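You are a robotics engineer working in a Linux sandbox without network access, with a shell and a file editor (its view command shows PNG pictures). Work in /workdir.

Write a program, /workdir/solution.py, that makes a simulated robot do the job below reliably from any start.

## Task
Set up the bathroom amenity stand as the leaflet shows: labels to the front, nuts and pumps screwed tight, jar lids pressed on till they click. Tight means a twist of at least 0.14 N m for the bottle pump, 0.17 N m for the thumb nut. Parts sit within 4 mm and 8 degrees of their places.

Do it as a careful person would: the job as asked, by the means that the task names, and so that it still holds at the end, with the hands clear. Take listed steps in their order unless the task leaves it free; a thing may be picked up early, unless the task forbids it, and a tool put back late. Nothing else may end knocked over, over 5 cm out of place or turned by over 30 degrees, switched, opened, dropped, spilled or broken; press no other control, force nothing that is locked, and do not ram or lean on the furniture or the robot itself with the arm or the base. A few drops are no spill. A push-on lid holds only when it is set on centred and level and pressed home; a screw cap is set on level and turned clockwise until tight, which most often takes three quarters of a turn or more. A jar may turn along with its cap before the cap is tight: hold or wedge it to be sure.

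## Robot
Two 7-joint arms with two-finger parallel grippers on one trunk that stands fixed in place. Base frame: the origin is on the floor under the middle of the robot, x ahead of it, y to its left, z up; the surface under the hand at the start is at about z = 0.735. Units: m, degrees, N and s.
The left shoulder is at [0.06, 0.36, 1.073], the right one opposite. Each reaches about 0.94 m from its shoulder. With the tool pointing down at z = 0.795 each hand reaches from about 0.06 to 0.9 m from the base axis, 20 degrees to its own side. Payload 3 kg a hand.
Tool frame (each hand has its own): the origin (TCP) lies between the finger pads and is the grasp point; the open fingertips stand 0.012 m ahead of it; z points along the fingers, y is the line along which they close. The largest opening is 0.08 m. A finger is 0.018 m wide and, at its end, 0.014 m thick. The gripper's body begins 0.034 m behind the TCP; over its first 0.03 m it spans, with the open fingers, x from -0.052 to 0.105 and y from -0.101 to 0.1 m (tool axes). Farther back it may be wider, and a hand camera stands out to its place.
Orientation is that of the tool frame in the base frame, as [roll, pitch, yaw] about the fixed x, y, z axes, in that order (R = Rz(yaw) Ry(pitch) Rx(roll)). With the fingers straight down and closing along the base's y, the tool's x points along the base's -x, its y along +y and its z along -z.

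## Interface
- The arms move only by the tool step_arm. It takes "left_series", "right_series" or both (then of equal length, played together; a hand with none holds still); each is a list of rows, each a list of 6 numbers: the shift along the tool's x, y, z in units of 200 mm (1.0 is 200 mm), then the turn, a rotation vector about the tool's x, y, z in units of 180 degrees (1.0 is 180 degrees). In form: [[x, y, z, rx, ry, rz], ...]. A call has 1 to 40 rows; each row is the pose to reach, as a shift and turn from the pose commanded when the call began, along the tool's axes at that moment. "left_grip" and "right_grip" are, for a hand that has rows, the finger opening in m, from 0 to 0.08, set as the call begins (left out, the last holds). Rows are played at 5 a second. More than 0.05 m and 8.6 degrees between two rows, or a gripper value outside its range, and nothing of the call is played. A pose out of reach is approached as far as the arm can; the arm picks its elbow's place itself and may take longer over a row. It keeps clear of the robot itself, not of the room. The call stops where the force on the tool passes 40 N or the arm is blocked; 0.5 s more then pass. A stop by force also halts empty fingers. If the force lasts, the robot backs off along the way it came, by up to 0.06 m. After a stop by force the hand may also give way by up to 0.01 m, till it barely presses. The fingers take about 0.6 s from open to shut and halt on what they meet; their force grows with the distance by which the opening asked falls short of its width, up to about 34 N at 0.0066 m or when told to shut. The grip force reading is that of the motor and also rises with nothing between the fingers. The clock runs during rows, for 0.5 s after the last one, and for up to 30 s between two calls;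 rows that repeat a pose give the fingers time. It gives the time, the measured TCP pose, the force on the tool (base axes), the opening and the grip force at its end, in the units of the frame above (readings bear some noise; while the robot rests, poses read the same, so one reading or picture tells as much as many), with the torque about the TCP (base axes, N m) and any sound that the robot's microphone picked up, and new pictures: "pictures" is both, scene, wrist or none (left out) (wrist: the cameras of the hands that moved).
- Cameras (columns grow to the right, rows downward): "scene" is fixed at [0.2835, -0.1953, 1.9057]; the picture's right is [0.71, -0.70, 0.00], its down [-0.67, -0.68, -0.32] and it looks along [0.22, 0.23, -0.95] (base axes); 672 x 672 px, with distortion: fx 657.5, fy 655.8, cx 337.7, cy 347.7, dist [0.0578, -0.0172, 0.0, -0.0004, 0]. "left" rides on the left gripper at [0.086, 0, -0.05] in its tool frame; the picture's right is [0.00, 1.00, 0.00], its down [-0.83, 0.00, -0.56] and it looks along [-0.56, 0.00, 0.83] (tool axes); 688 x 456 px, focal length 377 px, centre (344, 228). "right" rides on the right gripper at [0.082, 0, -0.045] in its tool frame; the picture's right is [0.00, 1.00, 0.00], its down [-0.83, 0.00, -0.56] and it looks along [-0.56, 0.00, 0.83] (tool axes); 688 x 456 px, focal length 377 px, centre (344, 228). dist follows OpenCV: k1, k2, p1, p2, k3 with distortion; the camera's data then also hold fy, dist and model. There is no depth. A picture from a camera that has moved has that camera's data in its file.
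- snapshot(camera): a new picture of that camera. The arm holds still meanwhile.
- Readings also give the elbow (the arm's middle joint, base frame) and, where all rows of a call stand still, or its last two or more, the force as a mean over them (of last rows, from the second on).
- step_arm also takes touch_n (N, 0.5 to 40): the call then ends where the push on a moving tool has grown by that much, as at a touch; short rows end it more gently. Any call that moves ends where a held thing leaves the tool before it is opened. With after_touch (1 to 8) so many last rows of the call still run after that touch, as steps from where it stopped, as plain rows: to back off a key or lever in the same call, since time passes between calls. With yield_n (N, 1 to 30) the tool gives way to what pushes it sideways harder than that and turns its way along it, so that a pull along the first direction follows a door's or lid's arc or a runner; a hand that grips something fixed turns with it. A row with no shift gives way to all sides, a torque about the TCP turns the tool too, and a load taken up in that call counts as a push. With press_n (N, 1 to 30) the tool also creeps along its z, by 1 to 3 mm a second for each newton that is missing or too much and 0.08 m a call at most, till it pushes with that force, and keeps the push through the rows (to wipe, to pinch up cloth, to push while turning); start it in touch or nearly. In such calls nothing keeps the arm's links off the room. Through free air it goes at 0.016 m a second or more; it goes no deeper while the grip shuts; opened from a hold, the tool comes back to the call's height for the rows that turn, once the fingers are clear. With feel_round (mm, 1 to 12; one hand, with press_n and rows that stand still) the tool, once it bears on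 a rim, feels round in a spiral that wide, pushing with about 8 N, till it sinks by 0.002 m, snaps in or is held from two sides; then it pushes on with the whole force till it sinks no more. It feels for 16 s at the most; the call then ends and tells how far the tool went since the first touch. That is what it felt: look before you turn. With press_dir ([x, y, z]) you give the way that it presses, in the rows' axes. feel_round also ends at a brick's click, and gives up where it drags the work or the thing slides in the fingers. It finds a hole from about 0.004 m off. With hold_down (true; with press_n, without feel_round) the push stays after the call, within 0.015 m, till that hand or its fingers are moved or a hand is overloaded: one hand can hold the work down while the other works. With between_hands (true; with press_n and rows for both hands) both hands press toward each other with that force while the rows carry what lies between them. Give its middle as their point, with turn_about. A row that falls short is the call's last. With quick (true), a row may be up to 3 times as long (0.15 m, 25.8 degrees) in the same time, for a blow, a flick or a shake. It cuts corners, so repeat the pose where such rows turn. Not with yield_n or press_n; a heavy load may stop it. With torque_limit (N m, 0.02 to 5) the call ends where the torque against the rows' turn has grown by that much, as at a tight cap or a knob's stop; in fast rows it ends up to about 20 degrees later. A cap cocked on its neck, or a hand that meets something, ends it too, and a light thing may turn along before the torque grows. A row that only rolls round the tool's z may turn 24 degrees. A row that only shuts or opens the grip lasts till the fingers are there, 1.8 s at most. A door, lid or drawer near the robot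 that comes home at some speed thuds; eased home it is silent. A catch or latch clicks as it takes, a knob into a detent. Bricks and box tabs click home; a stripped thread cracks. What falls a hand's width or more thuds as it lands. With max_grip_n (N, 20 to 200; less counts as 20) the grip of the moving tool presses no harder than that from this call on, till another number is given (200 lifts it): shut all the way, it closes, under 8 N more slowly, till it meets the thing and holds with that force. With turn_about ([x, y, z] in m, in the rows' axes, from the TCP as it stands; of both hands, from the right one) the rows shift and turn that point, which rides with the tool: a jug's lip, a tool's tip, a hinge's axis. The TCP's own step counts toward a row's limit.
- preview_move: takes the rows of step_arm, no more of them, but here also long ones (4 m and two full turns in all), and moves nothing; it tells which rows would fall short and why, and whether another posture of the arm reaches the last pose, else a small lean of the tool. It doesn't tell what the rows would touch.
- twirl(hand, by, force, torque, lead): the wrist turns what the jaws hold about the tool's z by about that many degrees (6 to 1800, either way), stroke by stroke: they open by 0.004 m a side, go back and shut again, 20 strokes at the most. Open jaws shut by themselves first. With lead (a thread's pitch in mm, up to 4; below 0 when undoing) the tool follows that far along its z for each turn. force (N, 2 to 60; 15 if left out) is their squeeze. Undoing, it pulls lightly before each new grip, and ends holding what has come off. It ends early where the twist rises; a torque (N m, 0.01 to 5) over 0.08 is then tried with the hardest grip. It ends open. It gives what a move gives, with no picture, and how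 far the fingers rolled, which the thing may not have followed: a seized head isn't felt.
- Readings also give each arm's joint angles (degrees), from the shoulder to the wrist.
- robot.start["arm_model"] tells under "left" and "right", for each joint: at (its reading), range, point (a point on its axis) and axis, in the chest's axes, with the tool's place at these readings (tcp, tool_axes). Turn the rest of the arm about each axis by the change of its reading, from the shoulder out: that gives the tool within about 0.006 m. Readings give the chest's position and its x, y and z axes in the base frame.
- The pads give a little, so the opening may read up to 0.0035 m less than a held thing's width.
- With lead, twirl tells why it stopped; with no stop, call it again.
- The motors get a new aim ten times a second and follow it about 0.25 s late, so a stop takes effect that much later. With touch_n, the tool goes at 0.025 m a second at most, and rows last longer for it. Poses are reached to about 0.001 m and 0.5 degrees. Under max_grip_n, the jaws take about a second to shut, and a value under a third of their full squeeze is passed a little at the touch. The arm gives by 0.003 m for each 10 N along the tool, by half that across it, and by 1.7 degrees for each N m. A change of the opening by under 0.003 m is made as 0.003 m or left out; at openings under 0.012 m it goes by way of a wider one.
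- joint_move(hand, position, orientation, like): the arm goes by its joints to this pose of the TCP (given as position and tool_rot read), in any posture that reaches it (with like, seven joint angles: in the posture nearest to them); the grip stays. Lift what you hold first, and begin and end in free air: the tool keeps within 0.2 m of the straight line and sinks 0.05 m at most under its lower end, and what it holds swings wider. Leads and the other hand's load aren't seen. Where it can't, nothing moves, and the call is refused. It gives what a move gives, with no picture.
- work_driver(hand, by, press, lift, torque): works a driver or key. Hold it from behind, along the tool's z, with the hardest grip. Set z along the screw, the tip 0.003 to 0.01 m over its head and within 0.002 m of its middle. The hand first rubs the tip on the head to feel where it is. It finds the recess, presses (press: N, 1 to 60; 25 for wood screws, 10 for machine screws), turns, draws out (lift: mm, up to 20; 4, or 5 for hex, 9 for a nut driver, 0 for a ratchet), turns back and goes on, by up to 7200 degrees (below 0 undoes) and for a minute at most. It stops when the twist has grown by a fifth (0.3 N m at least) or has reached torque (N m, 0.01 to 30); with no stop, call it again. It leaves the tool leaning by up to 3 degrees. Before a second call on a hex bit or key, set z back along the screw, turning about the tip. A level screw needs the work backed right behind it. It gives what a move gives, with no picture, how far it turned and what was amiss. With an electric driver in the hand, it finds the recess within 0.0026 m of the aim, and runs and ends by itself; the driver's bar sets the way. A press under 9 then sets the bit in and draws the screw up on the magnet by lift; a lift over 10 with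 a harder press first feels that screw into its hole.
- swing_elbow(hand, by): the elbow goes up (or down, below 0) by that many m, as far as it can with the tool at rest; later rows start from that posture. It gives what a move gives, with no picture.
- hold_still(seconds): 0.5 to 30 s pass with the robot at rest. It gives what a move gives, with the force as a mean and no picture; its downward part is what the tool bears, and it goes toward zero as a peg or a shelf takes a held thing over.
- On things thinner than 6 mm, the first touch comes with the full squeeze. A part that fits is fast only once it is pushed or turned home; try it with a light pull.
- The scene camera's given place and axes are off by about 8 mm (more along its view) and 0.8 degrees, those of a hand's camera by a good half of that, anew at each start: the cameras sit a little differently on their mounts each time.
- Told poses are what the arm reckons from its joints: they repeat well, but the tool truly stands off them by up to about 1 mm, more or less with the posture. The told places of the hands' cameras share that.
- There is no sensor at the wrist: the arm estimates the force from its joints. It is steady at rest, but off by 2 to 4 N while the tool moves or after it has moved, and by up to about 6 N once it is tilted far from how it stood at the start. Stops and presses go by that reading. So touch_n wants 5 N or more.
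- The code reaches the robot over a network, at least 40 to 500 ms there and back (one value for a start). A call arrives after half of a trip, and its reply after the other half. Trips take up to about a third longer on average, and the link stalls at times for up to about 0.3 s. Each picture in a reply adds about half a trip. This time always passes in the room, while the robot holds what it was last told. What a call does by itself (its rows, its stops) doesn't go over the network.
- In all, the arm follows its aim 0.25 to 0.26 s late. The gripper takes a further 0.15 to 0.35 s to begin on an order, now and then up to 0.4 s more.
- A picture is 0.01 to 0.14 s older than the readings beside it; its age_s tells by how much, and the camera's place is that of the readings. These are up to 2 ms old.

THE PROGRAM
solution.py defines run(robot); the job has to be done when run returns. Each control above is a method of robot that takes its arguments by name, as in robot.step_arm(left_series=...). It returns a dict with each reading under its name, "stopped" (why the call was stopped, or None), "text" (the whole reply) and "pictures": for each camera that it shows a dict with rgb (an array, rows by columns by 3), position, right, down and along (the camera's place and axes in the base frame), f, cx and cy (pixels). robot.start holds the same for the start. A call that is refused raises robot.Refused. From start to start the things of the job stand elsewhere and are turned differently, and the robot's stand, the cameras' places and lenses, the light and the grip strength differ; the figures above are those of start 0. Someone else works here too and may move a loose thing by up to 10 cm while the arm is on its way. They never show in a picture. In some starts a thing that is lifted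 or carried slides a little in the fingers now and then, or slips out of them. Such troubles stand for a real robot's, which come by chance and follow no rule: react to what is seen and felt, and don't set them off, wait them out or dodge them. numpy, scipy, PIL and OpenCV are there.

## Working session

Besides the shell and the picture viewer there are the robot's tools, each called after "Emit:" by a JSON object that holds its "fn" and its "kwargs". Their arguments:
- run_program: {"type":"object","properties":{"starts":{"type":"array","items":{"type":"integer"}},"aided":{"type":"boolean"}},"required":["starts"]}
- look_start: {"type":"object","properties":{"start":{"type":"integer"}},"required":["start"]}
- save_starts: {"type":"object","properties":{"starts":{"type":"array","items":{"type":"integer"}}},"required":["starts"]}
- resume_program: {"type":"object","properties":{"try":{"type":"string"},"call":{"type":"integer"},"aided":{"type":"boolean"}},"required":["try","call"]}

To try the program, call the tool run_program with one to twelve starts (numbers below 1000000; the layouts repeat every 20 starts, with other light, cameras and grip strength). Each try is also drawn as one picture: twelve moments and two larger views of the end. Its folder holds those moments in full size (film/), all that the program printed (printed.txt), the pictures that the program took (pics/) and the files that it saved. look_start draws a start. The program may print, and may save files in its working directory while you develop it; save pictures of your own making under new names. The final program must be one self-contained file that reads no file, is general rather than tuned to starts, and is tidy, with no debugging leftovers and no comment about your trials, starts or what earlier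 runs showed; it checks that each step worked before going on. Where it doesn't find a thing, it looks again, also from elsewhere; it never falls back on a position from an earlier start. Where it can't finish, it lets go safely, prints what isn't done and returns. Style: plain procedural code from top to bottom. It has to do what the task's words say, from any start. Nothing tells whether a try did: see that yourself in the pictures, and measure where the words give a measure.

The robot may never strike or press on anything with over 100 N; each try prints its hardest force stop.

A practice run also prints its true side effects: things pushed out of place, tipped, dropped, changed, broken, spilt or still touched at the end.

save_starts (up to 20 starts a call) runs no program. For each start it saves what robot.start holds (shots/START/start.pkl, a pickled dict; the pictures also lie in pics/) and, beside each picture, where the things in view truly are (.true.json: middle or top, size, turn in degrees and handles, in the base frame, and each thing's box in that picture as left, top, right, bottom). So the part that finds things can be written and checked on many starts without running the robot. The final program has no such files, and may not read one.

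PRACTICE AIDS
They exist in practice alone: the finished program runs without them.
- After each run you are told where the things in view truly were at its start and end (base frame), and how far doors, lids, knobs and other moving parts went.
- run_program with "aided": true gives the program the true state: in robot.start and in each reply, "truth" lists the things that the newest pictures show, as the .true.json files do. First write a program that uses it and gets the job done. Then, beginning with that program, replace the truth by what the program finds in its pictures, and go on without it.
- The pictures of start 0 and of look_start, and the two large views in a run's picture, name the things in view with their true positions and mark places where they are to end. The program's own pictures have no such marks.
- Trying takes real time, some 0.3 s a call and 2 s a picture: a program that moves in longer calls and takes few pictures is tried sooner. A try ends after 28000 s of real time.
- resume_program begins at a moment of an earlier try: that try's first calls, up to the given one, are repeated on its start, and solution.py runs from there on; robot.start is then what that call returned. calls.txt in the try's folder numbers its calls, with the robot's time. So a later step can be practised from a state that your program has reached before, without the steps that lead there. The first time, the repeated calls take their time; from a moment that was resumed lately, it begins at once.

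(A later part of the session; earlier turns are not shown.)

```bash
cd /workdir/src; cat f_parts.py g_hands.py
```

```text
# ---------------------------------------------------------------- keeping track of the parts

TABLE = ((-380, -610), (400, 600))
SIDE_AIMS = ((-120, 260), (-130, 420), (150, 440), (150, 280), (30, 350))
MIDDLE_AIMS = ((170, 90), (0, 80), (-200, 90), (-270, 330))


def around(point):
    """The region to which a thing at this point may have been moved."""
    return point[:2] - 140, point[:2] + 140


def hand_for(point):
    """The hand to look at this point with: the one that is at work, unless it is too far off."""
    def effort(hand):
        way = moved(arms[hand]["stand"], point[None])[0] - arms[hand]["shoulder"]
        return max(norm(way[:2]), 760) + 0.2 * abs(way[1]) + 70 * arms[hand]["resting"]

    return min(arms, key=effort)


def sweep(hand, aims, toward=np.zeros(3)):
    """Pictures of these points, mirrored to the hand's own half of the table."""
    side, views = 1 if hand == "left" else -1, []
    for x, y in aims:
        views.append(look(hand, np.array([x, y * side, 30.0]), 300, views, toward=toward))
    return views


def take_stock(views, without=None):
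    """Searches the views for the loose parts that are missing or no longer where they were."""
    loose = [name for name in things if not things[name]["done"] and name != without]
    loose.sort(key=lambda name: (things[name]["pose"] is None, things[name]["colour"] in ("white", "metal")))
    for name in loose:
        thing = things[name]
        near, hints = TABLE, HOLDERS.get(thing["kind"], [])
        if thing["pose"] is not None:
            middle = middle_of(thing["kind"], thing["pose"])
            chosen = best_views(views, middle, name)
            if len(chosen) < 2 or support(name, thing["pose"], chosen) > 0.5:
                continue
            near, hints = around(middle), [thing["pose"]]
        mark, place = search(name, views, near, hints)
        if thing["pose"] is None or mark < 0.55 or norm(middle_of(thing["kind"], place) - middle) > 3:  # DEV
            log("stock", name, mark, None if place is None else as_step(place))  # DEV
        if mark > 0.55:
            thing["pose"] = place


def survey():
    """Calibrates both hands on the stand and finds the parts."""
    for name, kind, colour, goal, base in PARTS:
        things[name] = dict(kind=kind, colour=colour, goal=pose(*goal), base=base, pose=None, moves=0,
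                            steps=0, fell=False, fastened=0, doubted=np.full(3, np.inf), done=False)
    first, views, backdrops = find_stand(), [], []
    for hand in (first, other(first)):
        seen = measure_stand(hand)
        feel_height(hand, seen)
        aim = np.array([240, 110 if hand == "left" else -110, 0])
        backdrops.append(look(hand, aim, 340, toward=np.array([0.6, 0, -0.8])))
        views += seen + sweep(hand, SIDE_AIMS)
    find_leaflet(backdrops)
    take_stock(views + backdrops)
    for kind in ("nut", "pump", "lid", "mug"):
        twins = [thing for thing in things.values() if thing["kind"] == kind and thing["pose"] is not None]
        places = sorted((thing["pose"] for thing in twins), key=lambda place: place[1, 3])
        for thing, place in zip(sorted(twins, key=lambda twin: twin["goal"][1, 3]), places):
            thing["pose"] = place


def locate(name, views=()):
    """Measures the part's pose anew from close by; if it isn't there, searches the whole table."""
    thing, kind, views = things[name], things[name]["kind"], list(views)
    for _ in range(4):
        if thing["pose"] is None:
            thing["steps"] += 2
            toward = 0.5 * pose(yaw=100 * thing["steps"])[:3, 0]
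            take_stock(sum((sweep(hand, SIDE_AIMS + MIDDLE_AIMS, toward) for hand in arms), []))
        if thing["pose"] is None:
            break
        aim = middle_of(kind, thing["pose"])
        hand = views[0]["hand"] if views else hand_for(aim)
        for count in (2, 3, 4, 5):
            while len(views) < count:
                views.append(look(hand, aim, 240, views, name))
            mark, place = search(name, views, around(aim), [thing["pose"]])
            place, sure = turned_right(name, place, views) if mark > 0.45 else (None, False)
            if (sure and mark > 0.65) or (count > 2 and mark < 0.65):
                break
        log("located", name, mark, sure, len(views), None if place is None else as_step(place), "views", [view["id"] for view in views])  # DEV
        thing["pose"] = place
        if place is not None and norm(middle_of(kind, place) - aim) < 45:
            take_stock(views, name)
            if distances(bundle(TOPS[2:]), place[None, :3, 3] * [1, 1, 0]).min() < 0:
                follow_stand(views)
            return
        views = []
    raise RuntimeError("it isn't to be seen")


def landmarks(view, reach):
    """Like stand_edges, with the outlines of the parts that sit snugly in the stand."""
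    found = [stand_edges(view, reach)]
    for name, thing in things.items():
        if thing["done"] and thing["kind"] in ("bottle", "bar", "jar", "lid", "mug", "dish"):
            match = edge_matches(view, thing["kind"], thing["goal"], screens(view, name), reach)
            if match:
                spots = pixels(view, match["local"]) + match["offset"][:, None] * match["normals"]
                points, clear = moved(thing["goal"], match["points"]), np.flatnonzero(match["height"] > 4)[::3]
                found.append((points[clear], spots[clear], match["normals"][clear]))
    return [np.vstack(column) for column in zip(*found)]


def stand_as_seen(view):
    """The stand's pose in this view, which shows the small errors of the arm in this posture."""
    seen, stand, sigma = np.eye(4), arms[view["hand"]]["stand"], np.array([1.5, 1.5, 0.7, 0.1, 0.1, 0.2])
    for reach in (9, 5, 3):
        told = stand @ inv(seen) @ inv(stand) @ view["told"]
        points, spots, normals = landmarks(dict(view, told=told), reach)
        if len(points) < 30:
            return np.eye(4)

        def misses(change):
            local = moved(inv(camera_pose(view)) @ nudge(change), points)
            return dot(pixels(view, local) - spots, normals)

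        change = as_step(seen)
        for scale in (reach, reach / 3, reach / 6):
            weight = 1 / np.hypot(misses(change), scale) / np.sqrt(max(1, len(points) / 60))
            change = least_squares(lambda step: np.r_[weight * misses(step), step / sigma], change,
                                   method="lm").x
        seen = nudge(change)
    log("stand seen", as_step(seen), len(points), np.median(np.abs(misses(change))))  # DEV
    return seen if np.median(np.abs(misses(change))) < 1.3 else np.eye(4)


def follow_stand(views):
    """Moves the frame along with the stand, which may have been nudged."""
    drift = np.median([as_step(stand_as_seen(view)) for view in views], 0)[[0, 1, 5]]
    x, y, yaw = np.sign(drift) * np.maximum(np.abs(drift) - [0.5, 0.5, 0.1], 0)
    for arm in arms.values():
        arm["stand"] = arm["stand"] @ pose(x, y, 0, yaw)
    for thing in things.values():
        if thing["pose"] is not None and not thing["done"]:
            thing["pose"] = inv(pose(x, y, 0, yaw)) @ thing["pose"]


def fit_in_hand(view):
    """Corrects the grip by what the hand's camera shows of the held thing; tells if it has slid."""
    arm = arms[view["hand"]]
    name, tool = arm["holds"], inv(arm["stand"]) @ view["tool"]
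    believed = tool @ inv(arm["grip"])
    place = fit_pose(name, believed, [view], (5, 4, 3, 2), (0.5, 0.3, 0.3, 0.5, 0.7, 1), tool)
    steady = best = agreement(name, place, view)[0]
    if steady < 0.75:
        for sag in (0, 3, 6, 10, 15):
            for tip in (0, 5, -5, 11, -11, 20, -20, 32, -32):
                start = shifted(tool @ pose(pitch=tip) @ inv(arm["grip"]), -sag * way_out(tool))
                trial = fit_pose(name, start, [view], (8, 5, 3, 2), (3, 0.3, 3, 1, 6, 2), tool)
                mark, share = agreement(name, trial, view)
                mark = mark * min(1, 4 * share) - 0.002 * (sag + abs(tip))
                if mark > max(best, steady + 0.12):
                    best, place = mark, trial
    change = as_step(inv(tool) @ place @ arm["grip"])
    log("in hand", name, steady, best, change, "view", view["id"])  # DEV
    arm["grip"] = inv(place) @ tool
    return norm(change[:3]) > 2.5 or norm(change[3:]) > 2.5


# ---------------------------------------------------------------- handling

STILL = [np.zeros(6)]
THREADS = dict(nut=(1.0, 245, 32), pump=(3.0, 180, 40))  # lead, stroke and opening for the way back


def glide(hand, goal, step, **options):
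    """Moves straight to the goal in steps of this length; tells why it stopped."""
    return follow(hand, between(tool_pose(hand), goal, step, 3) + [goal] * 2, **options)


def grasp(name, move, force=200):
    """Checks from just above that the thing is still there, and shuts the fingers on it."""
    hand, thing = move["hand"], things[name]
    tool = thing["pose"] @ move["taken"]
    link["aim"] = hand, tool
    travel(hand, shifted(tool, 60 * way_out(tool)), move["wide"], picture=True)
    view = take_view(hand)
    place = fit_pose(name, thing["pose"], [view], (8, 6, 4, 3, 2), (2, 2, 0.3, 0.3, 0.3, 1))
    mark, share = agreement(name, place, view)
    log("before grasp", name, mark, share, as_step(place @ inv(pose(*place[:3, 3]))  @ inv(frame(thing["pose"][:3, :3], np.zeros(3))))[3:], (place - thing["pose"])[:3, 3], "view", view["id"])  # DEV
    if mark < 0.35 and share > 0.3 and norm(thing["pose"][:3, 3] - thing["doubted"]) > 3:
        thing["doubted"], link["aim"] = thing["pose"][:3, 3], None
        raise RuntimeError("it has been moved")
    if mark > 0.5:
        thing["pose"], tool = place, place @ move["taken"]
    stopped = glide(hand, shifted(tool, 42 * way_out(tool)), 10) or glide(hand, tool, 3, touch_n=9)
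    if stopped and norm((tool_pose(hand) - tool)[:3, 3]) > 2.5:
        raise RuntimeError("the fingers met something")
    play(hand, STILL, 0, max_grip_n=force)
    if not -4 < opening(hand) - move["width"] < 3 + move["spread"] or opening(hand) < 1:
        play(hand, STILL, move["wide"])
        raise RuntimeError("the fingers didn't find it")
    arms[hand].update(holds=name, grip=move["grip"], width=opening(hand))


def pick(name, move):
    """Takes the thing and lifts it clear; lets go again if it is held back."""
    grasp(name, move)
    hand, kind, tool = move["hand"], things[name]["kind"], tool_pose(move["hand"])
    lifted = shifted(tool, (85 if kind == "pump" else 60) * way_out(tool))
    if glide(hand, lifted, 5, touch_n=10 if kind in CAPS else 14):
        play(hand, STILL * 5)
        if holding(hand):
            glide(hand, tool, 2, touch_n=9)
            release(hand, move["wide"])
        raise RuntimeError("it can't be lifted")


def withdraw(hand):
    """Draws the open fingers away from a thing; gives a picture of it."""
    tool = tool_pose(hand)
    if glide(hand, shifted(tool, 60 * way_out(tool)), 5, picture=True, touch_n=11):
        glide(hand, tool, 3, touch_n=9)
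        raise RuntimeError("the fingers are caught")
    return take_view(hand)


def release(hand, wide):
    """Lets go of the held thing; gives a picture of it."""
    arm = arms[hand]
    things[arm["holds"]]["pose"] = tool_pose(hand) @ inv(arm["grip"])
    arm.update(holds=None, grip=None)
    play(hand, STILL, wide)
    if opening(hand) < min(wide, 80) - 5:
        play(hand, STILL, opening(hand) - 4)
    return withdraw(hand)


def aim_at(name, target, view):
    """The target as this view shows it: by the stand, or by the bottle or jar that takes the part."""
    seen, base = stand_as_seen(view), things[name]["base"]
    if things[name]["kind"] in ("pump", "lid"):
        place = fit_pose(base, seen @ things[base]["goal"], [view], (6, 4, 3, 2), (1, 1, 0.1, 0.1, 0.1, 0.5))
        mark, share = agreement(base, place, view)
        log("base", base, mark, share, (place - seen @ things[base]["goal"])[:3, 3])  # DEV
        if mark < 0.15 and share > 0.35:
            things[base]["done"] = False
            raise RuntimeError(f"the {base} has left its place")
        if mark > 0.5 and share > 0.2:
            seen = shifted(seen, (place - seen @ things[base]["goal"])[:3, 3] * [1, 1, 0])
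    return seen @ target


def lower(hand, goal, depth, beyond):
    """Lowers the held thing into a seat of this depth till it bears; tells how far it stays above it."""
    entry = shifted(goal, (depth + 5) * UP)
    stopped = glide(hand, entry, 6)
    if depth > 30 and not stopped:
        stopped = glide(hand, shifted(goal, (depth - 8) * UP), 1.5, touch_n=7) \
            or glide(hand, shifted(goal, 8 * UP), 4, touch_n=8)
    if not stopped:
        glide(hand, shifted(goal, -beyond * UP), 1.2, touch_n=7)
    return (tool_pose(hand) - goal)[2, 3]


def feel_in(hand, goal):
    """Feels round on the rim for the seat; tells how far the thing stays above it."""
    play(hand, STILL * 5, press_n=8, feel_round=3, press_dir=(-tool_pose(hand)[2, :3]).tolist())
    return (tool_pose(hand) - goal)[2, 3]


def probe(hand, goal, depth):
    """Tries the seat again at points round the goal; tells how far the thing stays above it."""
    for yaw in (180, 0, 120, 300, 240, 60):
        above = lower(hand, shifted(goal, 1.7 * pose(yaw=yaw)[:3, 0]), depth, 5)
        if above < depth - 3 or not holding(hand):
            break
    return above


def start_thread(hand, width):
    """Turns a cap that has been set on as far as the arm can in one go; gives the opening to leave it by."""
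    name, grip = arms[hand]["holds"], arms[hand]["grip"]
    place, lead = tool_pose(hand) @ inv(grip), THREADS[things[name]["kind"]][0]
    path, wide, link["rooms"] = [], width + 5, {}
    for turn in range(8, 185, 8):
        turned = place @ pose(z=-lead * turn / 360 - min(turn / 50, 0.6), yaw=-turn)
        cost, room = room_cost(hand, name, shifted(turned, UP), grip, width)
        if not np.isfinite(cost + strain(hand, turned @ grip)):
            break
        path, wide = path + [turned @ grip], room
    log("start thread", len(path) * 8)  # DEV
    follow(hand, path + path[-1:], torque_limit=0.45)
    return wide


def put(name, move):
    """Carries the held thing to its target, seats it there and lets go; gives a picture of it."""
    hand, kind, arm = move["hand"], things[name]["kind"], arms[move["hand"]]
    final, depth, slack = move["final"], move["depth"], 1.4 if kind in THREADS else 3.5
    for _ in range(5):
        link["aim"] = hand, move["target"] @ arm["grip"]
        travel(hand, shifted(move["target"], (depth + 28) * UP) @ arm["grip"], picture=True)
        view = take_view(hand)
        if move["spread"] < 3 and fit_in_hand(view):
            link["rooms"] = {}
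            move = dict(move, **best_put(hand, name, arm["grip"], move["width"], move["targets"], 20))
            if not np.isfinite(move["cost"]):
                raise RuntimeError("it has slid too far")
            continue
        goal = (aim_at(name, move["target"], view) if final else move["target"]) @ arm["grip"]
        above = lower(hand, goal, depth, 0 if kind == "soap" and final else 5 + move["spread"])
        log("lowered", name, above)  # DEV
        if final and slack < above < depth + 3 and kind not in ("bar", "soap") and holding(hand):
            if norm(arm["grip"][:2, 3]) < 20:
                above = feel_in(hand, goal)
            elif above > depth - 3:
                above = probe(hand, goal, depth)
            log("felt", name, above, (tool_pose(hand) - goal)[:3, 3])  # DEV
        if not holding(hand):
            raise RuntimeError("it has slipped out")
        if above < (max(slack, 2) if final else 7 + move["spread"]):
            threaded = final and kind in THREADS
            return release(hand, start_thread(hand, move["width"]) if threaded else move["release"])
        glide(hand, shifted(goal, (depth + 15) * UP), 6)
    raise RuntimeError("it doesn't go into its seat")


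def holding(hand):
    return arms[hand]["holds"] is not None and opening(hand) > min(0.5 * arms[hand]["width"], 4)


def best_station(name, holds, width, turn=0):
    """The cheapest hand and grip for working on a thing where it is, with room for a clockwise turn."""
    link["rooms"], place, best = {}, things[name]["pose"], NO_MOVE
    for hand in arms:
        costs = reach_cost(hand, place @ holds) + 0.3 * arms[hand]["resting"]
        spare = posture(hand, place @ holds)["roll"] - turn - ROLL_RANGE[hand][0]
        costs = np.where(spare > 10, costs + np.maximum(30 - spare, 0) / 25, np.inf)
        for index in np.argsort(costs):
            if costs[index] < best["cost"]:
                room, wide = room_cost(hand, name, place, holds[index], width)
                if costs[index] + room < best["cost"]:
                    best = dict(cost=costs[index] + room, hand=hand, taken=holds[index], grip=holds[index],
                                width=width, spread=0, wide=wide)
    if best is NO_MOVE:
        raise RuntimeError("no hand has room there")
    return best


def clear_nozzle(hand):
    """Turns the jaws round a pump to where they have room to open wider than its nozzle reaches."""
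    across = tool_pose(hand)[:3, 1]
    turns = np.degrees(np.arctan2(across[1], across[0])) + np.array([-360, -180, 0, 180, 360])
    able = np.abs(roll_of(hand) - turns - np.mean(ROLL_RANGE[hand])) < 150
    roll(hand, min(turns[able], key=abs))
    play(hand, STILL, 62)


def tighten(name):
    """Screws a cap down, stroke by stroke, till it no longer turns."""
    thing, kind = things[name], things[name]["kind"]
    lead, stroke, wide = THREADS[kind]
    thing["pose"] = levelled(kind, thing["pose"], 30)
    usual, width, _ = KINDS[kind]["grips"][0]
    holds = np.array([grip for grip, _, _ in KINDS[kind]["grips"] if np.allclose(grip[:, 2:], usual[:, 2:])])
    move = best_station(name, holds, width, stroke + 25)
    hand = move["hand"]
    grasp(name, move, 32)
    arms[hand]["holds"], home = None, tool_pose(hand)
    drop, ahead, stops = max(thing["pose"][2, 3] - thing["goal"][2, 3], 0) + 0.8, 0, 0
    due = 360 * drop / lead
    while stops < 3 and due > -900:
        if opening(hand) > width + 4:
            play(hand, STILL, 0)
        if abs(opening(hand) - width) > 4:
            play(hand, STILL, wide)
            raise RuntimeError("the fingers lost it")
        start, turn = tool_pose(hand), max(stroke - ahead, 25)
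        sink, near = np.clip(drop - (home - start)[2, 3], 0, lead * turn / 360), stops or due < turn
        stopped = roll(hand, turn, (0, 0, sink), 10 if near else 23.5, torque_limit=0.28 if near else 0.38)
        turned = (as_step(inv(start) @ tool_pose(hand))[5] + 60) % 360 - 60
        play(hand, STILL, wide)
        log("stroke", name, bool(stopped), turned, (home - start)[2, 3], due, stops)  # DEV
        due, ahead = due - max(turned, 30), ahead + turned
        stops = stops + 1 if stopped and turned < 100 else int(bool(stopped))
        if ahead > stroke - 3 and stops < 3:
            ahead -= stroke
            roll(hand, -stroke)
    thing["pose"] = pose(*tool_pose(hand)[:2, 3], thing["goal"][2, 3])
    if kind == "pump":
        clear_nozzle(hand)
    return withdraw(hand)


def press(name):
    """Presses a lid home with the fingertips."""
    things[name]["pose"] = levelled("lid", things[name]["pose"], 30)
    move = best_station(name, np.array([pose(z=36, yaw=yaw) @ DOWN for yaw in ROUND]), 0)
    hand, tool = move["hand"], things[name]["pose"] @ move["grip"]
    link["aim"] = hand, tool
    travel(hand, shifted(tool, 40 * UP), max(move["wide"] - 4, 0))
    glide(hand, tool, 8)
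    if not glide(hand, shifted(tool, -11 * UP), 1.2, touch_n=7):
        raise RuntimeError("the fingers didn't find it")
    for force in (14, 22, 30):
        play(hand, STILL * 8, press_n=force)
        log("press", force, tool_pose(hand)[2, 3], link["heard"])  # DEV
        if "snap" in link["heard"] and force > 20:
            break
    return withdraw(hand)


def drag(name):
    """Draws a thing that leaves the open hand no room out into the open, under the shut fingertips."""
    kind, place, shift = things[name]["kind"], things[name]["pose"], plan_drag(name)
    top = middle_of(kind, place) * [1, 1, 2] - lowest(kind, place) * UP
    tools = np.array([pose(*top + (3 + abs(lean) / 7) * UP, yaw, lean) @ DOWN @ pose(z=-12.5)
                      for yaw in ROUND for lean in SLIGHT])
    move = best_station(name, inv(place) @ tools, 0)
    hand, tool = move["hand"], place @ move["grip"]
    link["aim"], things[name]["fell"] = (hand, tool), True
    travel(hand, shifted(tool, 60 * UP), 0)
    glide(hand, shifted(tool, 5 * UP), 8)
    if not glide(hand, shifted(tool, -12 * UP), 1.2, touch_n=7):
        raise RuntimeError("the fingers didn't find it")
    blocks, start = obstacles(hand, [name]), tool_pose(hand)
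    path = list(itertools.takewhile(lambda step: gaps(hand, step, hand_points(0), blocks).min() > -2,
                                    between(start, shifted(start, shift), 4)))
    follow(hand, path, press_n=7, press_dir=(-start[2, :3]).tolist())
    things[name]["pose"] = shifted(place, (tool_pose(hand) - start)[:3, 3] * [1, 1, 0])
    log("drag", name, shift, len(path), (tool_pose(hand) - start)[:3, 3])  # DEV
    return withdraw(hand)


def set_aside(hand):
    """Sets the held thing down at the first station that the hand can reach with it."""
    name, grip, width, link["rooms"] = arms[hand]["holds"], arms[hand]["grip"], arms[hand]["width"], {}
    for _, targets, depth, _ in stations(name, tool_pose(hand) @ inv(grip)):
        move = best_put(hand, name, grip, width, targets, 14)
        if move is not NO_MOVE:
            put(name, dict(move, hand=hand, final=False, targets=targets, width=width, spread=0, depth=depth))
            return
    raise RuntimeError("there is no room to set it down")


def free_hand(hand, on_the_spot):
    """Backs the hand off into free air and rids it of what it holds."""
    arm, name = arms[hand], arms[hand]["holds"]
    play(hand, STILL * 3)
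    tool = tool_pose(hand)
    if name and not holding(hand):
        log("lost", name)  # DEV
        place = tool @ inv(arm["grip"])
        things[name].update(pose=shifted(place, (BOARD - lowest(things[name]["kind"], place)) * UP), fell=True)
        arm.update(holds=None, grip=None)
    if arm["holds"] and on_the_spot:
        glide(hand, shifted(tool, -tool[2, 3] * UP), 2.5, touch_n=7)
        things[name]["fell"] = True
        release(hand, opening(hand) + 12)
    elif tool[2, 3] < 230:
        glide(hand, shifted(tool, 60 * way_out(tool)), 5, touch_n=20)
    if tool_pose(hand)[2, 3] > 170:
        square_elbow(hand)
    if arm["holds"]:
        set_aside(hand)


def recover():
    """After a mishap, brings the hand at work into free air with nothing in it."""
    if link["aim"]:
        arms[link["aim"][0]]["failed"].append(link["aim"][1])
    for attempt in range(4):
        try:
            for hand in arms:
                if not arms[hand]["resting"]:
                    free_hand(hand, on_the_spot=attempt > 1)
            return
        except link["mishaps"] as trouble:
            log("TROUBLE in recover", trouble)  # DEV
            link["trouble"] = trouble
    raise RuntimeError(f"a hand can't be freed: {link['trouble']}")
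```

```bash
cd /workdir/src; cat h_main.py z_dev.py z_torture.py; cat ../dev/t_case.py ../dev/t_hard.py ../dev/t_cpic.py; ls ../dev
```

```text
# ---------------------------------------------------------------- the job


def offset_from_goal(name):
    """How far the part is from its place: sideways, in height and in degrees."""
    thing = things[name]
    kind, way = thing["kind"], (thing["pose"] - thing["goal"])[:3, 3]
    turn = angle(thing["pose"][:3, 2], UP)
    if kind != "pump" and len(KINDS[kind]["yaws"]) < 3:
        turn = min(norm(as_step(inv(thing["goal"] @ pose(yaw=yaw)) @ thing["pose"])[3:])
                   for yaw in KINDS[kind]["yaws"])
    return norm(way[:2]), way[2], turn


def carry(name, park=False):
    """Brings the part into its place or a step nearer to it; gives the picture taken on leaving it."""
    move = plan_move(name, park)
    if move is NO_MOVE:
        return drag(name)
    things[name].update(fastened=0, moves=things[name]["moves"] + (not move["final"] and not park))
    pick(name, move)
    link["heard"] = ""
    return put(name, move)


def advance(name, views):
    """Looks at the part and takes the next step with it; gives the pictures taken on leaving it."""
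    thing = things[name]
    if thing["base"] and not things[thing["base"]]["done"]:
        return []
    locate(name, views)
    kind, (aside, above, turn) = thing["kind"], offset_from_goal(name)
    log("offset", name, aside, above, turn)  # DEV
    seated = thing["fastened"] and above < 2.5 if kind in CAPS else abs(above) < 3.3
    if seated and turn < 6.5 and aside < (3.3 if kind == "soap" else 8):
        thing["done"] = True
        return []
    if kind in CAPS and aside < 8 and turn < 12 and above < SEATS[kind][0] + 4:
        if thing["fastened"] < 2 or above < max(SEATS[kind][0] - 2, 2.5):
            view = press(name) if kind == "lid" else tighten(name)
            thing.update(fastened=thing["fastened"] + 1, fell=False)
            return [view]
    return [carry(name)]


def clear_bar(name, views):
    """Takes the bar off its supports, where the bottles would soon be in the hand's way."""
    locate(name, views)
    return [carry(name, park=True)] if things[name]["pose"][0, 3] > -125 else []


def persist(step, name):
    """Repeats a step with a part till it has no more to do, with new tries after mishaps."""
    views = []
    while things[name]["steps"] < 16:
        things[name]["steps"] += 1
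        try:
            link["aim"] = None
            views = step(name, views)
            if not views:
                return
        except link["mishaps"] as trouble:
            log("TROUBLE", name, trouble, type(trouble) is RuntimeError or _traceback.format_exc())  # DEV
            link["trouble"], things[name]["fell"], views = trouble, True, []
            recover()
    raise RuntimeError(f"the {name} can't be brought into its place ({link['trouble']})")


def inspect():
    """Looks the stand over and takes back the tick from loose parts that are no longer as they were left."""
    views = []
    for y in (110, -110, 0):
        aim = np.array([-25, y, 50.0])
        views.append(look(hand_for(aim), aim, 280, views[-1:]))
    for name, thing in things.items():
        if thing["pose"] is None: continue  # DEV
        chosen = best_views(views, middle_of(thing["kind"], thing["pose"]), name)
        log("inspect", name, [np.round(agreement(name, thing["pose"], view), 2).tolist() for view in chosen])  # DEV
        if thing["kind"] in ("sign", "jar", "lid", "mug", "dish", "soap") and chosen:
            thing["done"] = support(name, fit_pose(name, thing["pose"], chosen, (3, 2), [1] * 6), chosen) > 0.3


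def undone():
    return [name for name in things if not things[name]["done"]]


def run(robot):
    wake(robot)
    try:
        survey()
        persist(clear_bar, "locking bar")
        for last_look in (True, False):
            while undone():
                log("=====", undone()[0], link["reply"]["time_s"]); save_state(undone()[0])  # DEV
                persist(advance, undone()[0])
            if last_look:
                inspect()
    except link["mishaps"] as trouble:
        print("Stopped:", trouble)
    for hand in arms:
        try:
            if not arms[hand]["resting"]:
                rest(hand)
        except link["mishaps"] as trouble:
            print("Not back at rest:", trouble)
    print("Not done: " + ", ".join(undone()) if undone() else "The stand is set up.")


# ---- DEV
import pickle as _pickle, time as _time, traceback as _traceback
_VIEWS, _T0, _CALLS = [], _time.time(), [0]
_LIMIT = 4200
np.set_printoptions(precision=2, suppress=True, linewidth=200)


def log(*a):
    with open("log.txt", "a") as f:
        print(*[round(float(x), 3) if isinstance(x, (float, np.floating)) else x for x in a], file=f)


def log_call(hand, steps, width, options):
    r = link["reply"]; _CALLS[0] += 1
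    if _time.time() - _T0 > _LIMIT:
        raise TimeoutError("dev time limit")
    extra = [l for l in r["text"].split("\n") if not l.startswith(("left_", "right_", "chest", "time", "stops so", "stopped")) and "joints allow" not in l and "hardest press" not in l]
    p = posture(hand, tool_pose(hand)); t = tool_pose(hand)
    log(f"  c{_CALLS[0]} {hand[0]} t{r['time_s']} n{len(steps)} w{width and round(width, 1)}", {k: v for k, v in options.items() if not k.startswith(hand) and k != "pictures"} or "", t[:3, 3].round(1), t[:3, 2], "W", round(opening(hand), 1), "F", reading(hand, "wrist_force"),
        "q", [round(q) for q in reading(hand, "joint angles")], "model", round(float(p["fold"])), round(float(p["roll"])), (r["stopped"] or "")[:110], extra or "")
    with open("post.txt", "a") as f:
        print(hand, *told_pose(hand)[:3].ravel(), *reading(hand, "joint angles"), *reading(hand, "elbow"), file=f)


def log_elbow(hand, before, square):
    after = np.array(reading(hand, "joint angles"))
    log("  e", hand[0], before.round(), "->", after.round(), "want", square.round(), link["reply"]["stopped"] or "")


def log_view(view, picture):
    view["id"] = len(_VIEWS)
    _VIEWS.append({**{k: v for k, v in view.items() if k != "rgb"}, "png": cv2.imencode(".png", np.asarray(picture["rgb"]))[1], "call": _CALLS[0], "truth": link["reply"].get("truth"),
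                   "things": {n: dict(t) for n, t in things.items()}, "holds": arms[view["hand"]]["holds"], "grip": arms[view["hand"]]["grip"]})


def dump():
    _pickle.dump(dict(views=_VIEWS, arms=arms, things=things), open("views.pkl", "wb"))
    log("real", _time.time() - _T0, "cpu", _time.process_time())


def save_state(name):
    _pickle.dump(dict(arms=arms, things=things, wall=WALLS[3], call=_CALLS[0]), open(f"state_{list(things).index(name):02d}.pkl", "wb"))


_run, _persist = globals().get("run"), globals().get("persist")


def persist(step, name):
    try:
        _persist(step, name)
    except RuntimeError as e:
        log("GAVE UP", name, e); print("gave up", name, e)
        link["gave"] = link.get("gave", 0) + 1; things[name]["done"] = True
        if link["gave"] > 2:
            raise


def run(robot):
    import traceback
    try:
        _run(robot)
    except Exception:
        log(traceback.format_exc()); print(traceback.format_exc()[-500:])
    finally:
        dump()


# ---- DEV torture
_LIMIT = 5500
_go, _follow, _offset, _dropped, _armed = go, follow, offset_from_goal, set(), [None]
_rng = np.random.default_rng(int(_time.time() * 1000) % 2 ** 31)


def go(hand, goal, width=None, picture=False):
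    name = arms[hand]["holds"]
    _armed[0] = None
    if name and name not in _dropped and goal[0, 3] > -110:
        _dropped.add(name)
        if _rng.random() < (1 if things[name]["kind"] in ("bar", "sign", "dish", "soap") else 0.6):
            _armed[0] = name
    _go(hand, goal, width, picture)


def follow(hand, path, width=None, picture=False, **options):
    name, _armed[0] = _armed[0], None
    if not name:
        return _follow(hand, path, width, picture, **options)
    path = [p for a, b in zip([tool_pose(hand)] + path, path) for p in between(a, b, 22, 8)]
    run_ = np.cumsum(np.r_[0, norm(np.diff(np.array(path)[:, :3, 3], axis=0))])
    k = int(np.searchsorted(run_, run_[-1] * _rng.uniform(0.55 if things[name]["kind"] == "bar" else 0.1, 0.97)))
    stopped = _follow(hand, path[:k], width)
    if stopped:
        return stopped
    _follow(hand, path[k:k + 3], min(opening(hand) + 14, 80))
    log("DROP", name, as_step(tool_pose(hand) @ inv(arms[hand]["grip"])))
    play(hand, STILL * 2)
    play(hand, STILL, 0)
    return "dropped for a test"


def offset_from_goal(name):
    aside, above, turn = _offset(name)
    kind = things[name]["kind"]
    if kind in THREADS and aside < 8 and turn < 12 and above < SEATS[kind][0] + 4:
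        things[name]["fastened"] = 1
        return 0, 0, 0
    return aside, above, turn


def persist(step, name):
    things[name]["steps"] = max(things[name]["steps"], 5)
    try:
        _persist(step, name)
    except RuntimeError as e:
        log("GAVE UP", name, e); print("gave up", name, e)
        things[name]["done"] = True
        if "freed" in str(e):
            raise
"""t_case.py pattern [v]: search on the saved cases"""
from off import *
import re,time
S=code(*'abcdefgh'); L=[]; S.log=lambda *a:L.append(a); np.set_printoptions(precision=0,suppress=True,linewidth=200)
def case(f):
    c=pickle.load(open(f,'rb')); S.arms.clear(); S.arms.update(c['arms']); W=[Lazy(v) for v in c['views']]
    S.things.clear(); S.things.update({k:dict(t) for k,t in W[-1]['things'].items()}); n=c['name']; t=S.things[n]; t['fell']=True
    T=[o for v in W for o in v['truth'] or [] if NAMES.get(o['name'],'').split('_')[0]==t['kind']]
    c['true']=[(S.moved(S.inv(S.arms[W[0]['hand']]['stand']),1e3*np.array([o['centre']]))[0],o['tilt']) for o in T]
    return c,W,n,t
if __name__=='__main__':
  bad=0; fs=[f for f in sorted(glob.glob('/workdir/dev/cases/*.pkl')) if re.search(sys.argv[1],f)]; T0=time.time()
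  for f in fs:
    c,W,n,t=case(f); t0=time.time(); mark,p=S.search(n,W,S.around(S.middle_of(t['kind'],t['pose'])),[t['pose']]); sure=None
    if mark>.45: p,sure=S.turned_right(n,p,W)
    err=(99,0) if p is None else min([(S.norm(S.moved(p,np.array([[0,0,MID[t['kind']]]]))[0]-x),tl) for x,tl in c['true']],default=(-1,0))
    ok=mark>.55 and err[0]<7; bad+=not ok
    if not ok or len(sys.argv)>2 or c['old']<.55: print('  ' if ok else '!!',f[19:-4],'old',c['old'],'new',round(mark,2),sure,None if p is None else p[:3,3],'tilt',None if p is None else round(S.angle(p[:3,2],S.UP)),'err',round(err[0]),'truetilt',err[1],f'{time.time()-t0:.1f}s',flush=True)
  print(bad,'bad of',len(fs),f'{time.time()-T0:.0f}s')
"""plans for the parts that are not upright, step by step"""
from t_niche import *
def prep(s):
    world(s); G={p[0]:p for p in S.PARTS}
    for n,t in S.things.items(): t.update(goal=S.pose(*G[n][3]),fell=False,colour=G[n][2])
def room(m,n,place):
    t=place@m['taken']; own=S.blocks_of(n,place); g=S.gaps(m['hand'],t,S.hand_points(m['wide']),S.obstacles(m['hand'],[n],own))
    return f"room {g[3:-len(own)].min():.1f}/{g[:3].min():.1f}/{g[-len(own):].min():.1f} span {S.posture(m['hand'],t)['span']:.0f} lean {S.angle(t[:3,2],-S.UP):.0f}>{S.angle((m['target']@m['grip'])[:3,2],-S.UP):.0f}"
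def steps(n,park=False,tag=''):
    t=S.things[n]
    for k in range(5):
        t0=time.time(); L=[]; S.log=lambda *a:L.append(a)
        try: m=S.plan_move(n,park)
        except RuntimeError as e: print(tag,n,'FAIL',e,f'{time.time()-t0:.0f}s',flush=True); return
        a=L[-1]
        if not m['final'] or m['cost']>3 or k: print(tag,n,m['hand'][0],a[3],f"{m['cost']:.1f} askew",a[8].round(),'tilt',S.angle(m['target'][:3,2],S.UP).round(),room(m,n,t['pose']),f'{time.time()-t0:.0f}s',flush=True)
        p=m['target']
        if not m['final'] and not m['depth']>12:
            q=S.levelled(t['kind'],p,30); p=p if q is None else q; p=S.shifted(p,-S.lowest(t['kind'],p)*S.UP)
        t['pose']=p; t['moves']+=1
        if m['final'] or park: return
if __name__=='__main__':
  for s in map(int,sys.argv[1:]):
    prep(s); steps('locking bar',True,s)
    for n,t in S.things.items():
        if t['kind'] in('bottle','mug','dish','soap'): steps(n,False,s)
        t['pose']=t['goal']
"""t_cpic.py pattern [nviews]: crops of the cases with what the search finds"""
from t_case import *
ims=[]; k=int(sys.argv[2]) if len(sys.argv)>2 else 2
for f in [f for f in sorted(glob.glob('/workdir/dev/cases/*.pkl')) if re.search(sys.argv[1],f)]:
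    c,W,n,t=case(f); mid=S.middle_of(t['kind'],t['pose']); p=None
    if len(sys.argv)>3: mark,p=S.search(n,W,S.around(mid),[t['pose']])
    for v in W[:k]:
        im=np.clip(v['raw']*1.25,0,255).astype(np.uint8)
        if p is not None:
            P,N,_=S.outline(v,t['kind'],p,S.screens(v,n))
            for u in S.pixels(v,S.moved(S.inv(S.camera_pose(v))@p,P)): cv2.circle(im,(int(round(u[0])),int(round(u[1]))),1,(255,0,0),1)
        im=im[20:400,94:594].copy(); cv2.putText(im,f[23:-4],(5,20),0,.7,(255,255,0),2); ims.append(im)
mont(ims,4,scale=.8)
allplan.sh
base0.py
base1.py
cal0.py
cal14.pkl
cases
ed.py
fake.py
lg.sh
mk_cases.py
mont.py
names.py
off.py
ortho.py
shape0.py
side.py
t_cal.py
t_cal2.py
t_case.py
t_col.py
t_cpic.py
t_crop.py
t_det.py
t_drop.py
t_elbow.py
t_fall.py
t_flow.py
t_hard.py
t_hook.py
t_leaf.py
t_loc.py
t_niche.py
t_noz.py
t_opts.py
t_pic.py
t_plan.py
t_post.py
t_see.py
t_shape.py
t_stand.py
t_why.py
t_world.py
world0.pkl
world1.pkl
world10.pkl
world11.pkl
world13.pkl
world15.pkl
world16.pkl
world17.pkl
world19.pkl
world2.pkl
world3.pkl
world5.pkl
world6.pkl
world7.pkl
world8.pkl
```

```bash
cd /workdir/dev; cat t_fall.py t_niche.py ed.py; sed -n 1,140p ../src/b_arm.py
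```

```text
"""plans from sampled fallen poses: t_fall.py seed count kinds"""
from t_hard import *
def fallen(n,rng):
    t=S.things[n]; k=t['kind']; others=S.bundle(S.FIXTURES+S.WALLS[:3]+S.part_blocks([n])); skin=S.shell(S.KINDS[k]['blocks'],6)
    for _ in range(300):
        xy=t['pose'][:2,3]+(t['goal']-t['pose'])[:2,3]*rng.random()+rng.normal(size=2)*35
        ways=([] if k in('pump','sign') else [np.eye(4)])+(S.KINDS[k]['rests'] if k!='bar' else []); ways=ways[:1]+ways[1:2]+ways[-1:]
        p=S.pose(yaw=rng.uniform(0,360) if k!='bar' else rng.normal()*15)@ways[rng.integers(len(ways))]
        p=S.shifted(p,np.r_[xy,0]-S.middle_of(k,p)*[1,1,0]-S.lowest(k,p)*S.UP)
        z=max(m[2,3]+h[2] for m,h,c in S.TOPS if (abs(xy-m[:2,3])<h[:2]).all()); tag=f'z{z:.0f}'
        for x,y,a,b,c in S.POCKETS:
            blk=S.bundle([S.block(x-a,x+a,y-b,y+b,-99,200,c)])
            if S.distances(blk,np.r_[xy,30][None]).max()<0:
                for _ in range(30):
                    q=S.shifted(p,np.r_[np.array([x,y])-xy+rng.normal(size=2)*5,0])
                    if S.distances(blk,S.moved(q,skin)).max()<0: p,z,tag=q,S.FLOOR,'pocket'; break
        p=S.shifted(p,z*S.UP); P=S.moved(p,skin)
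        if S.distances(others,P).min()>1 and (tag=='pocket' or S.distances(S.bundle(S.TOPS),P).min()>-1): return p,tag
def trial(s,n,rng,verbose=False):
    prep(s); S.things['locking bar']['pose']=S.pose(-175,0,0)
    for m,t in S.things.items():
        if m==n: break
        t['pose']=t['goal']
    t=S.things[n]; p,tag=fallen(n,rng); t['pose']=p; out=[]; t0=time.time(); S.log=lambda *a:None
    for k in range(5):
        try: m=S.plan_move(n)
        except RuntimeError as e: out.append('FAIL'); break
        out.append(f"{m['cost']:.0f}"); q=m['target']
        if m['final']: break
        if t['kind'] not in('pump','sign') or q[2,2]<.7:
            r=S.levelled(t['kind'],q,30); q=q if r is None else r; q=S.shifted(q,-S.lowest(t['kind'],q)*S.UP)
        t['pose']=q; t['moves']+=1
    else: out.append('FAIL-loop')
    return f"{s} {n} {tag} {S.middle_of(t['kind'],p)[:2].round()} up{p[2,2]:.0f} {' '.join(out)} {time.time()-t0:.0f}s"
if __name__=='__main__':
    seed,count=int(sys.argv[1]),int(sys.argv[2])
    for kind in sys.argv[3:]:
        R=[]
        for i in range(seed,seed+count):
            rng=np.random.default_rng(i); names=[p[0] for p in S.PARTS if p[1]==kind]
            R.append(f'#{i} '+trial([0,1,2,3,5,6,7,8,10,11,13,15,16,17,19][rng.integers(15)],names[rng.integers(len(names))],rng))
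        print(kind,sum('FAIL' in r for r in R),'of',count,flush=True); [print('   ',r,flush=True) for r in R if 'FAIL' in r]
"""best achievable clearance for rolled grips and top drags on a lying bottle"""
from off import *
import time
S=code(*'abcdefgh'); np.set_printoptions(precision=1,suppress=True,linewidth=200)
def world(s):
    A,T,wall=pickle.load(open(f'/workdir/dev/world{s}.pkl','rb')); S.arms.clear(); S.arms.update(A); S.things.clear(); S.things.update(T); S.WALLS[3]=wall
    for a in A.values(): a.update(failed=[],holds=None,grip=None,resting=True)
    for t in T.values(): t.update(moves=0,done=False,fastened=False)
    S.link['rooms']={}
def es(f,x0,lo,hi,rng,it=40,n=24):
    x,fx,s=x0,f(x0),0.15
    for _ in range(it):
        X=np.clip(x+rng.normal(size=(n,len(x)))*(hi-lo)*s*rng.random((n,1)),lo,hi); F=[f(y) for y in X]; i=np.argmax(F)
        if F[i]>fx: x,fx=X[i],F[i]
        else: s*=.75
    return fx,x
if __name__=='__main__':
  for s in map(int,sys.argv[1:]):
    world(s); name=[n for n,t in S.things.items() if t['kind']=='bottle' and t['pose'][2,2]<.5][0]; place=S.things[name]['pose']
    for n,t in S.things.items():
        if n==name: break
        t['pose']=t['goal']
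    ax=place[:3,2]; yaw=np.degrees(np.arctan2(ax[1],ax[0])); F=S.pose(*place[:2,3],0,yaw)   # x along bottle
    blocks=S.obstacles('left',[name]); own=S.bundle(S.blocks_of(name,place)); rng=np.random.default_rng(0)
    tips=lambda w:S.hand_points(w)[0][:2*len(S.FINGER)]
    def drag(x):
        u,v,a,b,c,w=x; tool=F@S.nudge([0,0,0,b,c,0])@S.pose(yaw=a)@S.DOWN; P=S.moved(tool,tips(w)); low=P[P[:,2].argmin()]
        return S.shifted(tool,S.moved(F,np.array([[u,v,44.]]))[0]-low),w
    def val(tool,w):
        arm=S.posture('left',tool); g=S.gaps('left',tool,S.hand_points(w),blocks)
        return min(g[3:].min(),g[:3].min()+8,713-arm['span'],154-abs(arm['roll']+45),70-arm['twist'],arm['fold'])
    lo,hi=np.array([8,-15,-180,-50,-50,0.]),np.array([72,15,180,50,50,80.]); f=lambda x:val(*drag(x)); t0=time.time()
    X=rng.uniform(lo,hi,(2500,6)); Fv=np.array([f(x) for x in X]); R=sorted([es(f,X[i],lo,hi,rng,25,16) for i in np.argsort(-Fv)[:8]],key=lambda r:-r[0])
    for fx,x in R[:4]: t=drag(x)[0]; print(s,'drag',round(fx,1),x,'z',t[:3,2].round(2)*100,'cam',t[:3,0]*100,'span',S.posture('left',t)['span'].round())
    def grip(x,flip):
        u,rho,lean,depth=x; R=F@S.pose(u,0,22)@S.pose(roll=rho)@S.pose(yaw=flip,pitch=lean)@S.DOWN
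        w=44*(np.cos(np.radians(rho))+abs(np.sin(np.radians(rho))))-4*abs(np.sin(np.radians(2*rho)))
        return R@S.pose(z=-depth),w+5
    for flip in (0,180):
        lo,hi=np.array([8,-40,-70,-3.]),np.array([72,40,70,22.])
        def f(x):
            t,w=grip(x,flip); tip=(x[3]-12.5)*np.cos(np.radians(x[2]))-9*abs(np.sin(np.radians(x[2])))
            cover=22*(np.cos(np.radians(x[1]))-abs(np.sin(np.radians(x[1]))))-tip   # how far the high finger passes the top edge
            return min(val(t,w),2*(cover-6),S.distances(own,S.moved(t,S.PALM)).min()+3)
        X=rng.uniform(lo,hi,(1000,4)); Fv=np.array([f(x) for x in X]); R=sorted([es(f,X[i],lo,hi,rng,25,16) for i in np.argsort(-Fv)[:4]],key=lambda r:-r[0])
        print(s,'grip',flip,round(R[0][0],1),R[0][1],round(time.time()-t0),flush=True)
import re,sys
def sub(f,a,b,n=1):
    p=f'/workdir/src/{f}'; import glob; p=glob.glob(p+'*.py')[0]; s=open(p).read()
    assert s.count(a)>=1,(f,a[:60]); assert n==0 or s.count(a)==n,(f,a[:60],s.count(a))
    open(p,'w').write(s.replace(a,b))
def fn(f,name,new):
    import glob; p=glob.glob(f'/workdir/src/{f}*.py')[0]; s=open(p).read()
    m=re.search(r'^def '+name+r'\(.*?(?=^\S|\Z)',s[s.index('def '+name+'(') if s.startswith('def '+name+'(') else s.index('\ndef '+name+'(')+1:].replace('def '+name,'def '+name,1),re.S|re.M) if 0 else None
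    i=s.index('\ndef '+name+'(')+1; m=re.search(r'\n\S',s[i+4:]); j=i+4+m.start()+1 if m else len(s)
    tail=s[i:j]; gap=tail[len(tail.rstrip('\n')):]
    open(p,'w').write(s[:i]+(new.strip('\n')+gap if new.strip() else '')+s[j:])
# ---------------------------------------------------------------- the arms

ROLL_RANGE = {"left": (-209, 119), "right": (-119, 209)}
LENS, LENS_AXIS = np.array([86.0, 0.0, -50.0]), np.array([-0.563, 0.0, 0.826])
FINGER = shell([block(-9, 9, 0, 14, -7, 12.5), block(-10.5, 10.5, 1, 17, -22, -7),
                block(-13, 13, 1, 26, -34, -22)], 4.7)
PALM = shell([block(-20, 20, -103, 103, -110, -34, 6), block(-53, -28, -18, 18, -82, -44),
              block(-14, 14, -14, 14, -14, 14, place=pose(96, 0, -65, pitch=-34)),
              block(-35, 35, -5, 5, -5, 5, place=pose(55, 0, -83, pitch=-24))], 9)
CUFF = shell([block(-45, 45, -45, 97, -160, -106, 25), block(-6, 6, -105, -45, -135, -106)], 14)
BALL_RADII = np.array([58, 58, 66, 62, 58, 55, 55, 70])


def hand_points(width):
    """Points on the hand in the tool's frame, and how far each has to keep from things."""
    finger = FINGER + [0, width / 2, 0]
    points = np.vstack([finger, finger * [1, -1, 1], PALM, CUFF])
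    return points, np.repeat([0.7, 2.0, 5.0], [2 * len(FINGER), len(PALM), len(CUFF)])


def shoulder_of(hand):
    return moved(inv(arms[hand]["stand"]), arms[hand]["shoulder"][None])[0]


def posture(hand, tools):
    """How the arm would stand at these tool poses, with its elbow up."""
    shoulder, along, point = shoulder_of(hand), tools[..., :3, 2], tools[..., :3, 3]

    def across(vector, axis):
        return vector - dot(vector, axis)[..., None] * axis

    outward = unit((point - shoulder) * [1, 1, 0])
    offset = unit(across(outward, along))
    for _ in range(5):
        wrist = point - 207 * along - 88 * offset
        span, line = norm(wrist - shoulder), unit(wrist - shoulder)
        bend = np.arccos(np.clip((393 ** 2 + span ** 2 - 327 ** 2) / (2 * 393 * span), -1, 1)) + 0.211
        forearm = line * np.cos(bend)[..., None] - unit(across(UP, line)) * np.sin(bend)[..., None]
        offset = unit(across(forearm + 0.25 * outward, along))
    back = -tools[..., :3, 0]
    spin = np.degrees(np.arctan2(dot(np.cross(back, offset), along), dot(back, offset)))
    middle, side, level = np.mean(ROLL_RANGE[hand]), np.cross(offset, along), unit(np.cross(UP, forearm))
    return dict(wrist=wrist, forearm=forearm, side=side, span=span,
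                wring=np.degrees(np.arctan2(dot(np.cross(side, level), forearm), dot(side, level))),
                roll=(spin - middle + 180) % 360 - 180 + middle,
                fold=np.degrees(np.arctan2(dot(forearm, offset), dot(forearm, along))),
                twist=angle(offset, across(outward, along)))


def lean_cost(lean):
    return lean / 25 + (lean / 60) ** 2


def strain(hand, tools):
    """Cost of holding the tool at these poses; infinite where the arm can't."""
    arm = posture(hand, tools)
    lean = angle(tools[..., :3, 2], -UP)
    spare = np.minimum(arm["roll"] - ROLL_RANGE[hand][0], ROLL_RANGE[hand][1] - arm["roll"])
    able = (arm["span"] < 713) & (arm["span"] > 270) & (spare > 10 + 0.15 * lean) \
        & (arm["fold"] > 0.3 * lean - 3) & (arm["twist"] < 70)
    cost = lean_cost(lean) + np.maximum(arm["span"] - 690, 0) / 25 + np.maximum(45 - spare, 0) / 25 \
        + np.maximum(20 - arm["fold"], 0) / 20
    return np.where(able, cost, np.inf)


def blocks_of(name, place):
    return [(place @ own, half, corner) for own, half, corner in KINDS[things[name]["kind"]]["blocks"]]


def part_blocks(without=()):
    """The blocks of all parts whose places are known."""
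    return [piece for name, thing in things.items() if thing["pose"] is not None and name not in without
            for piece in blocks_of(name, thing["pose"])]


def obstacles(hand, without=(), more=()):
    """Everything that this hand could run into, as a bundle that begins with the tops."""
    idle = moved(inv(arms[hand]["stand"]), rest_point(other(hand))[None])[0]
    idle_arm = block(-450, 60, -110, 135, -15, 500, place=pose(*idle))
    return bundle(TOPS + FIXTURES + WALLS + part_blocks(without) + [idle_arm] + list(more))


def arm_balls(hand, tools):
    """Middles of the balls that cover the wrist and the forearm at these tool poses."""
    arm, point, axis = posture(hand, tools), tools[..., :3, 3], tools[..., :3, 2]
    wrist, side, forearm = arm["wrist"], arm["side"], arm["forearm"]
    return np.stack([point - 185 * axis, point - 245 * axis, wrist, wrist + 45 * side, wrist + 80 * side,
                     wrist + 72 * side - 80 * forearm, wrist + 55 * side - 160 * forearm,
                     wrist - 250 * forearm], -2)


def gaps(hand, tool, body, blocks):
    """Spare room between each block and the arm, whose hand and load are given as body."""
    points, needs = moved(tool, body[0]), body[1]
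    middle = points.mean(0)
    clear = distances(blocks, np.vstack([arm_balls(hand, tool), middle])) \
        - np.r_[BALL_RADII, norm(points - middle).max()]
    near = clear[:, -1] < 25
    clear[near, -1] = (distances([part[near] for part in blocks], points) - needs).min(1)
    return clear.min(1)


def other(hand):
    return "left" if hand == "right" else "right"


def rest_point(hand):
    """Where an idle hand waits, in the base frame."""
    return arms[hand]["shoulder"] + [370, 0, -10]


def reading(hand, name):
    return link["reply"][f"{hand}_{name}"]


def told_pose(hand):
    axes = Rotation.from_euler("xyz", reading(hand, "tool_rot"), degrees=True).as_matrix()
    return frame(axes, 1000 * np.array(reading(hand, "position")))


def tool_pose(hand):
    return inv(arms[hand]["stand"]) @ told_pose(hand)


def opening(hand):
    return 1000 * reading(hand, "gripper_width")


def roll_of(hand):
    return reading(hand, "joint angles")[6] * (1 if hand == "left" else -1)


def play(hand, steps, width=None, **options):
    """Plays steps (shift and rotation vector in the tool's axes) and tells why they stopped."""
    options[f"{hand}_series"] = (np.array(steps, float) / [200, 200, 200, 180, 180, 180]).tolist()
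    if width is not None:
        options[f"{hand}_grip"] = float(np.clip(width, 0, 80)) / 1000
    link["reply"] = link["robot"].step_arm(**options)
    link["heard"] += link["reply"]["text"].partition("heard:")[2].partition("\n")[0]
    log_call(hand, steps, width, options)  # DEV
```

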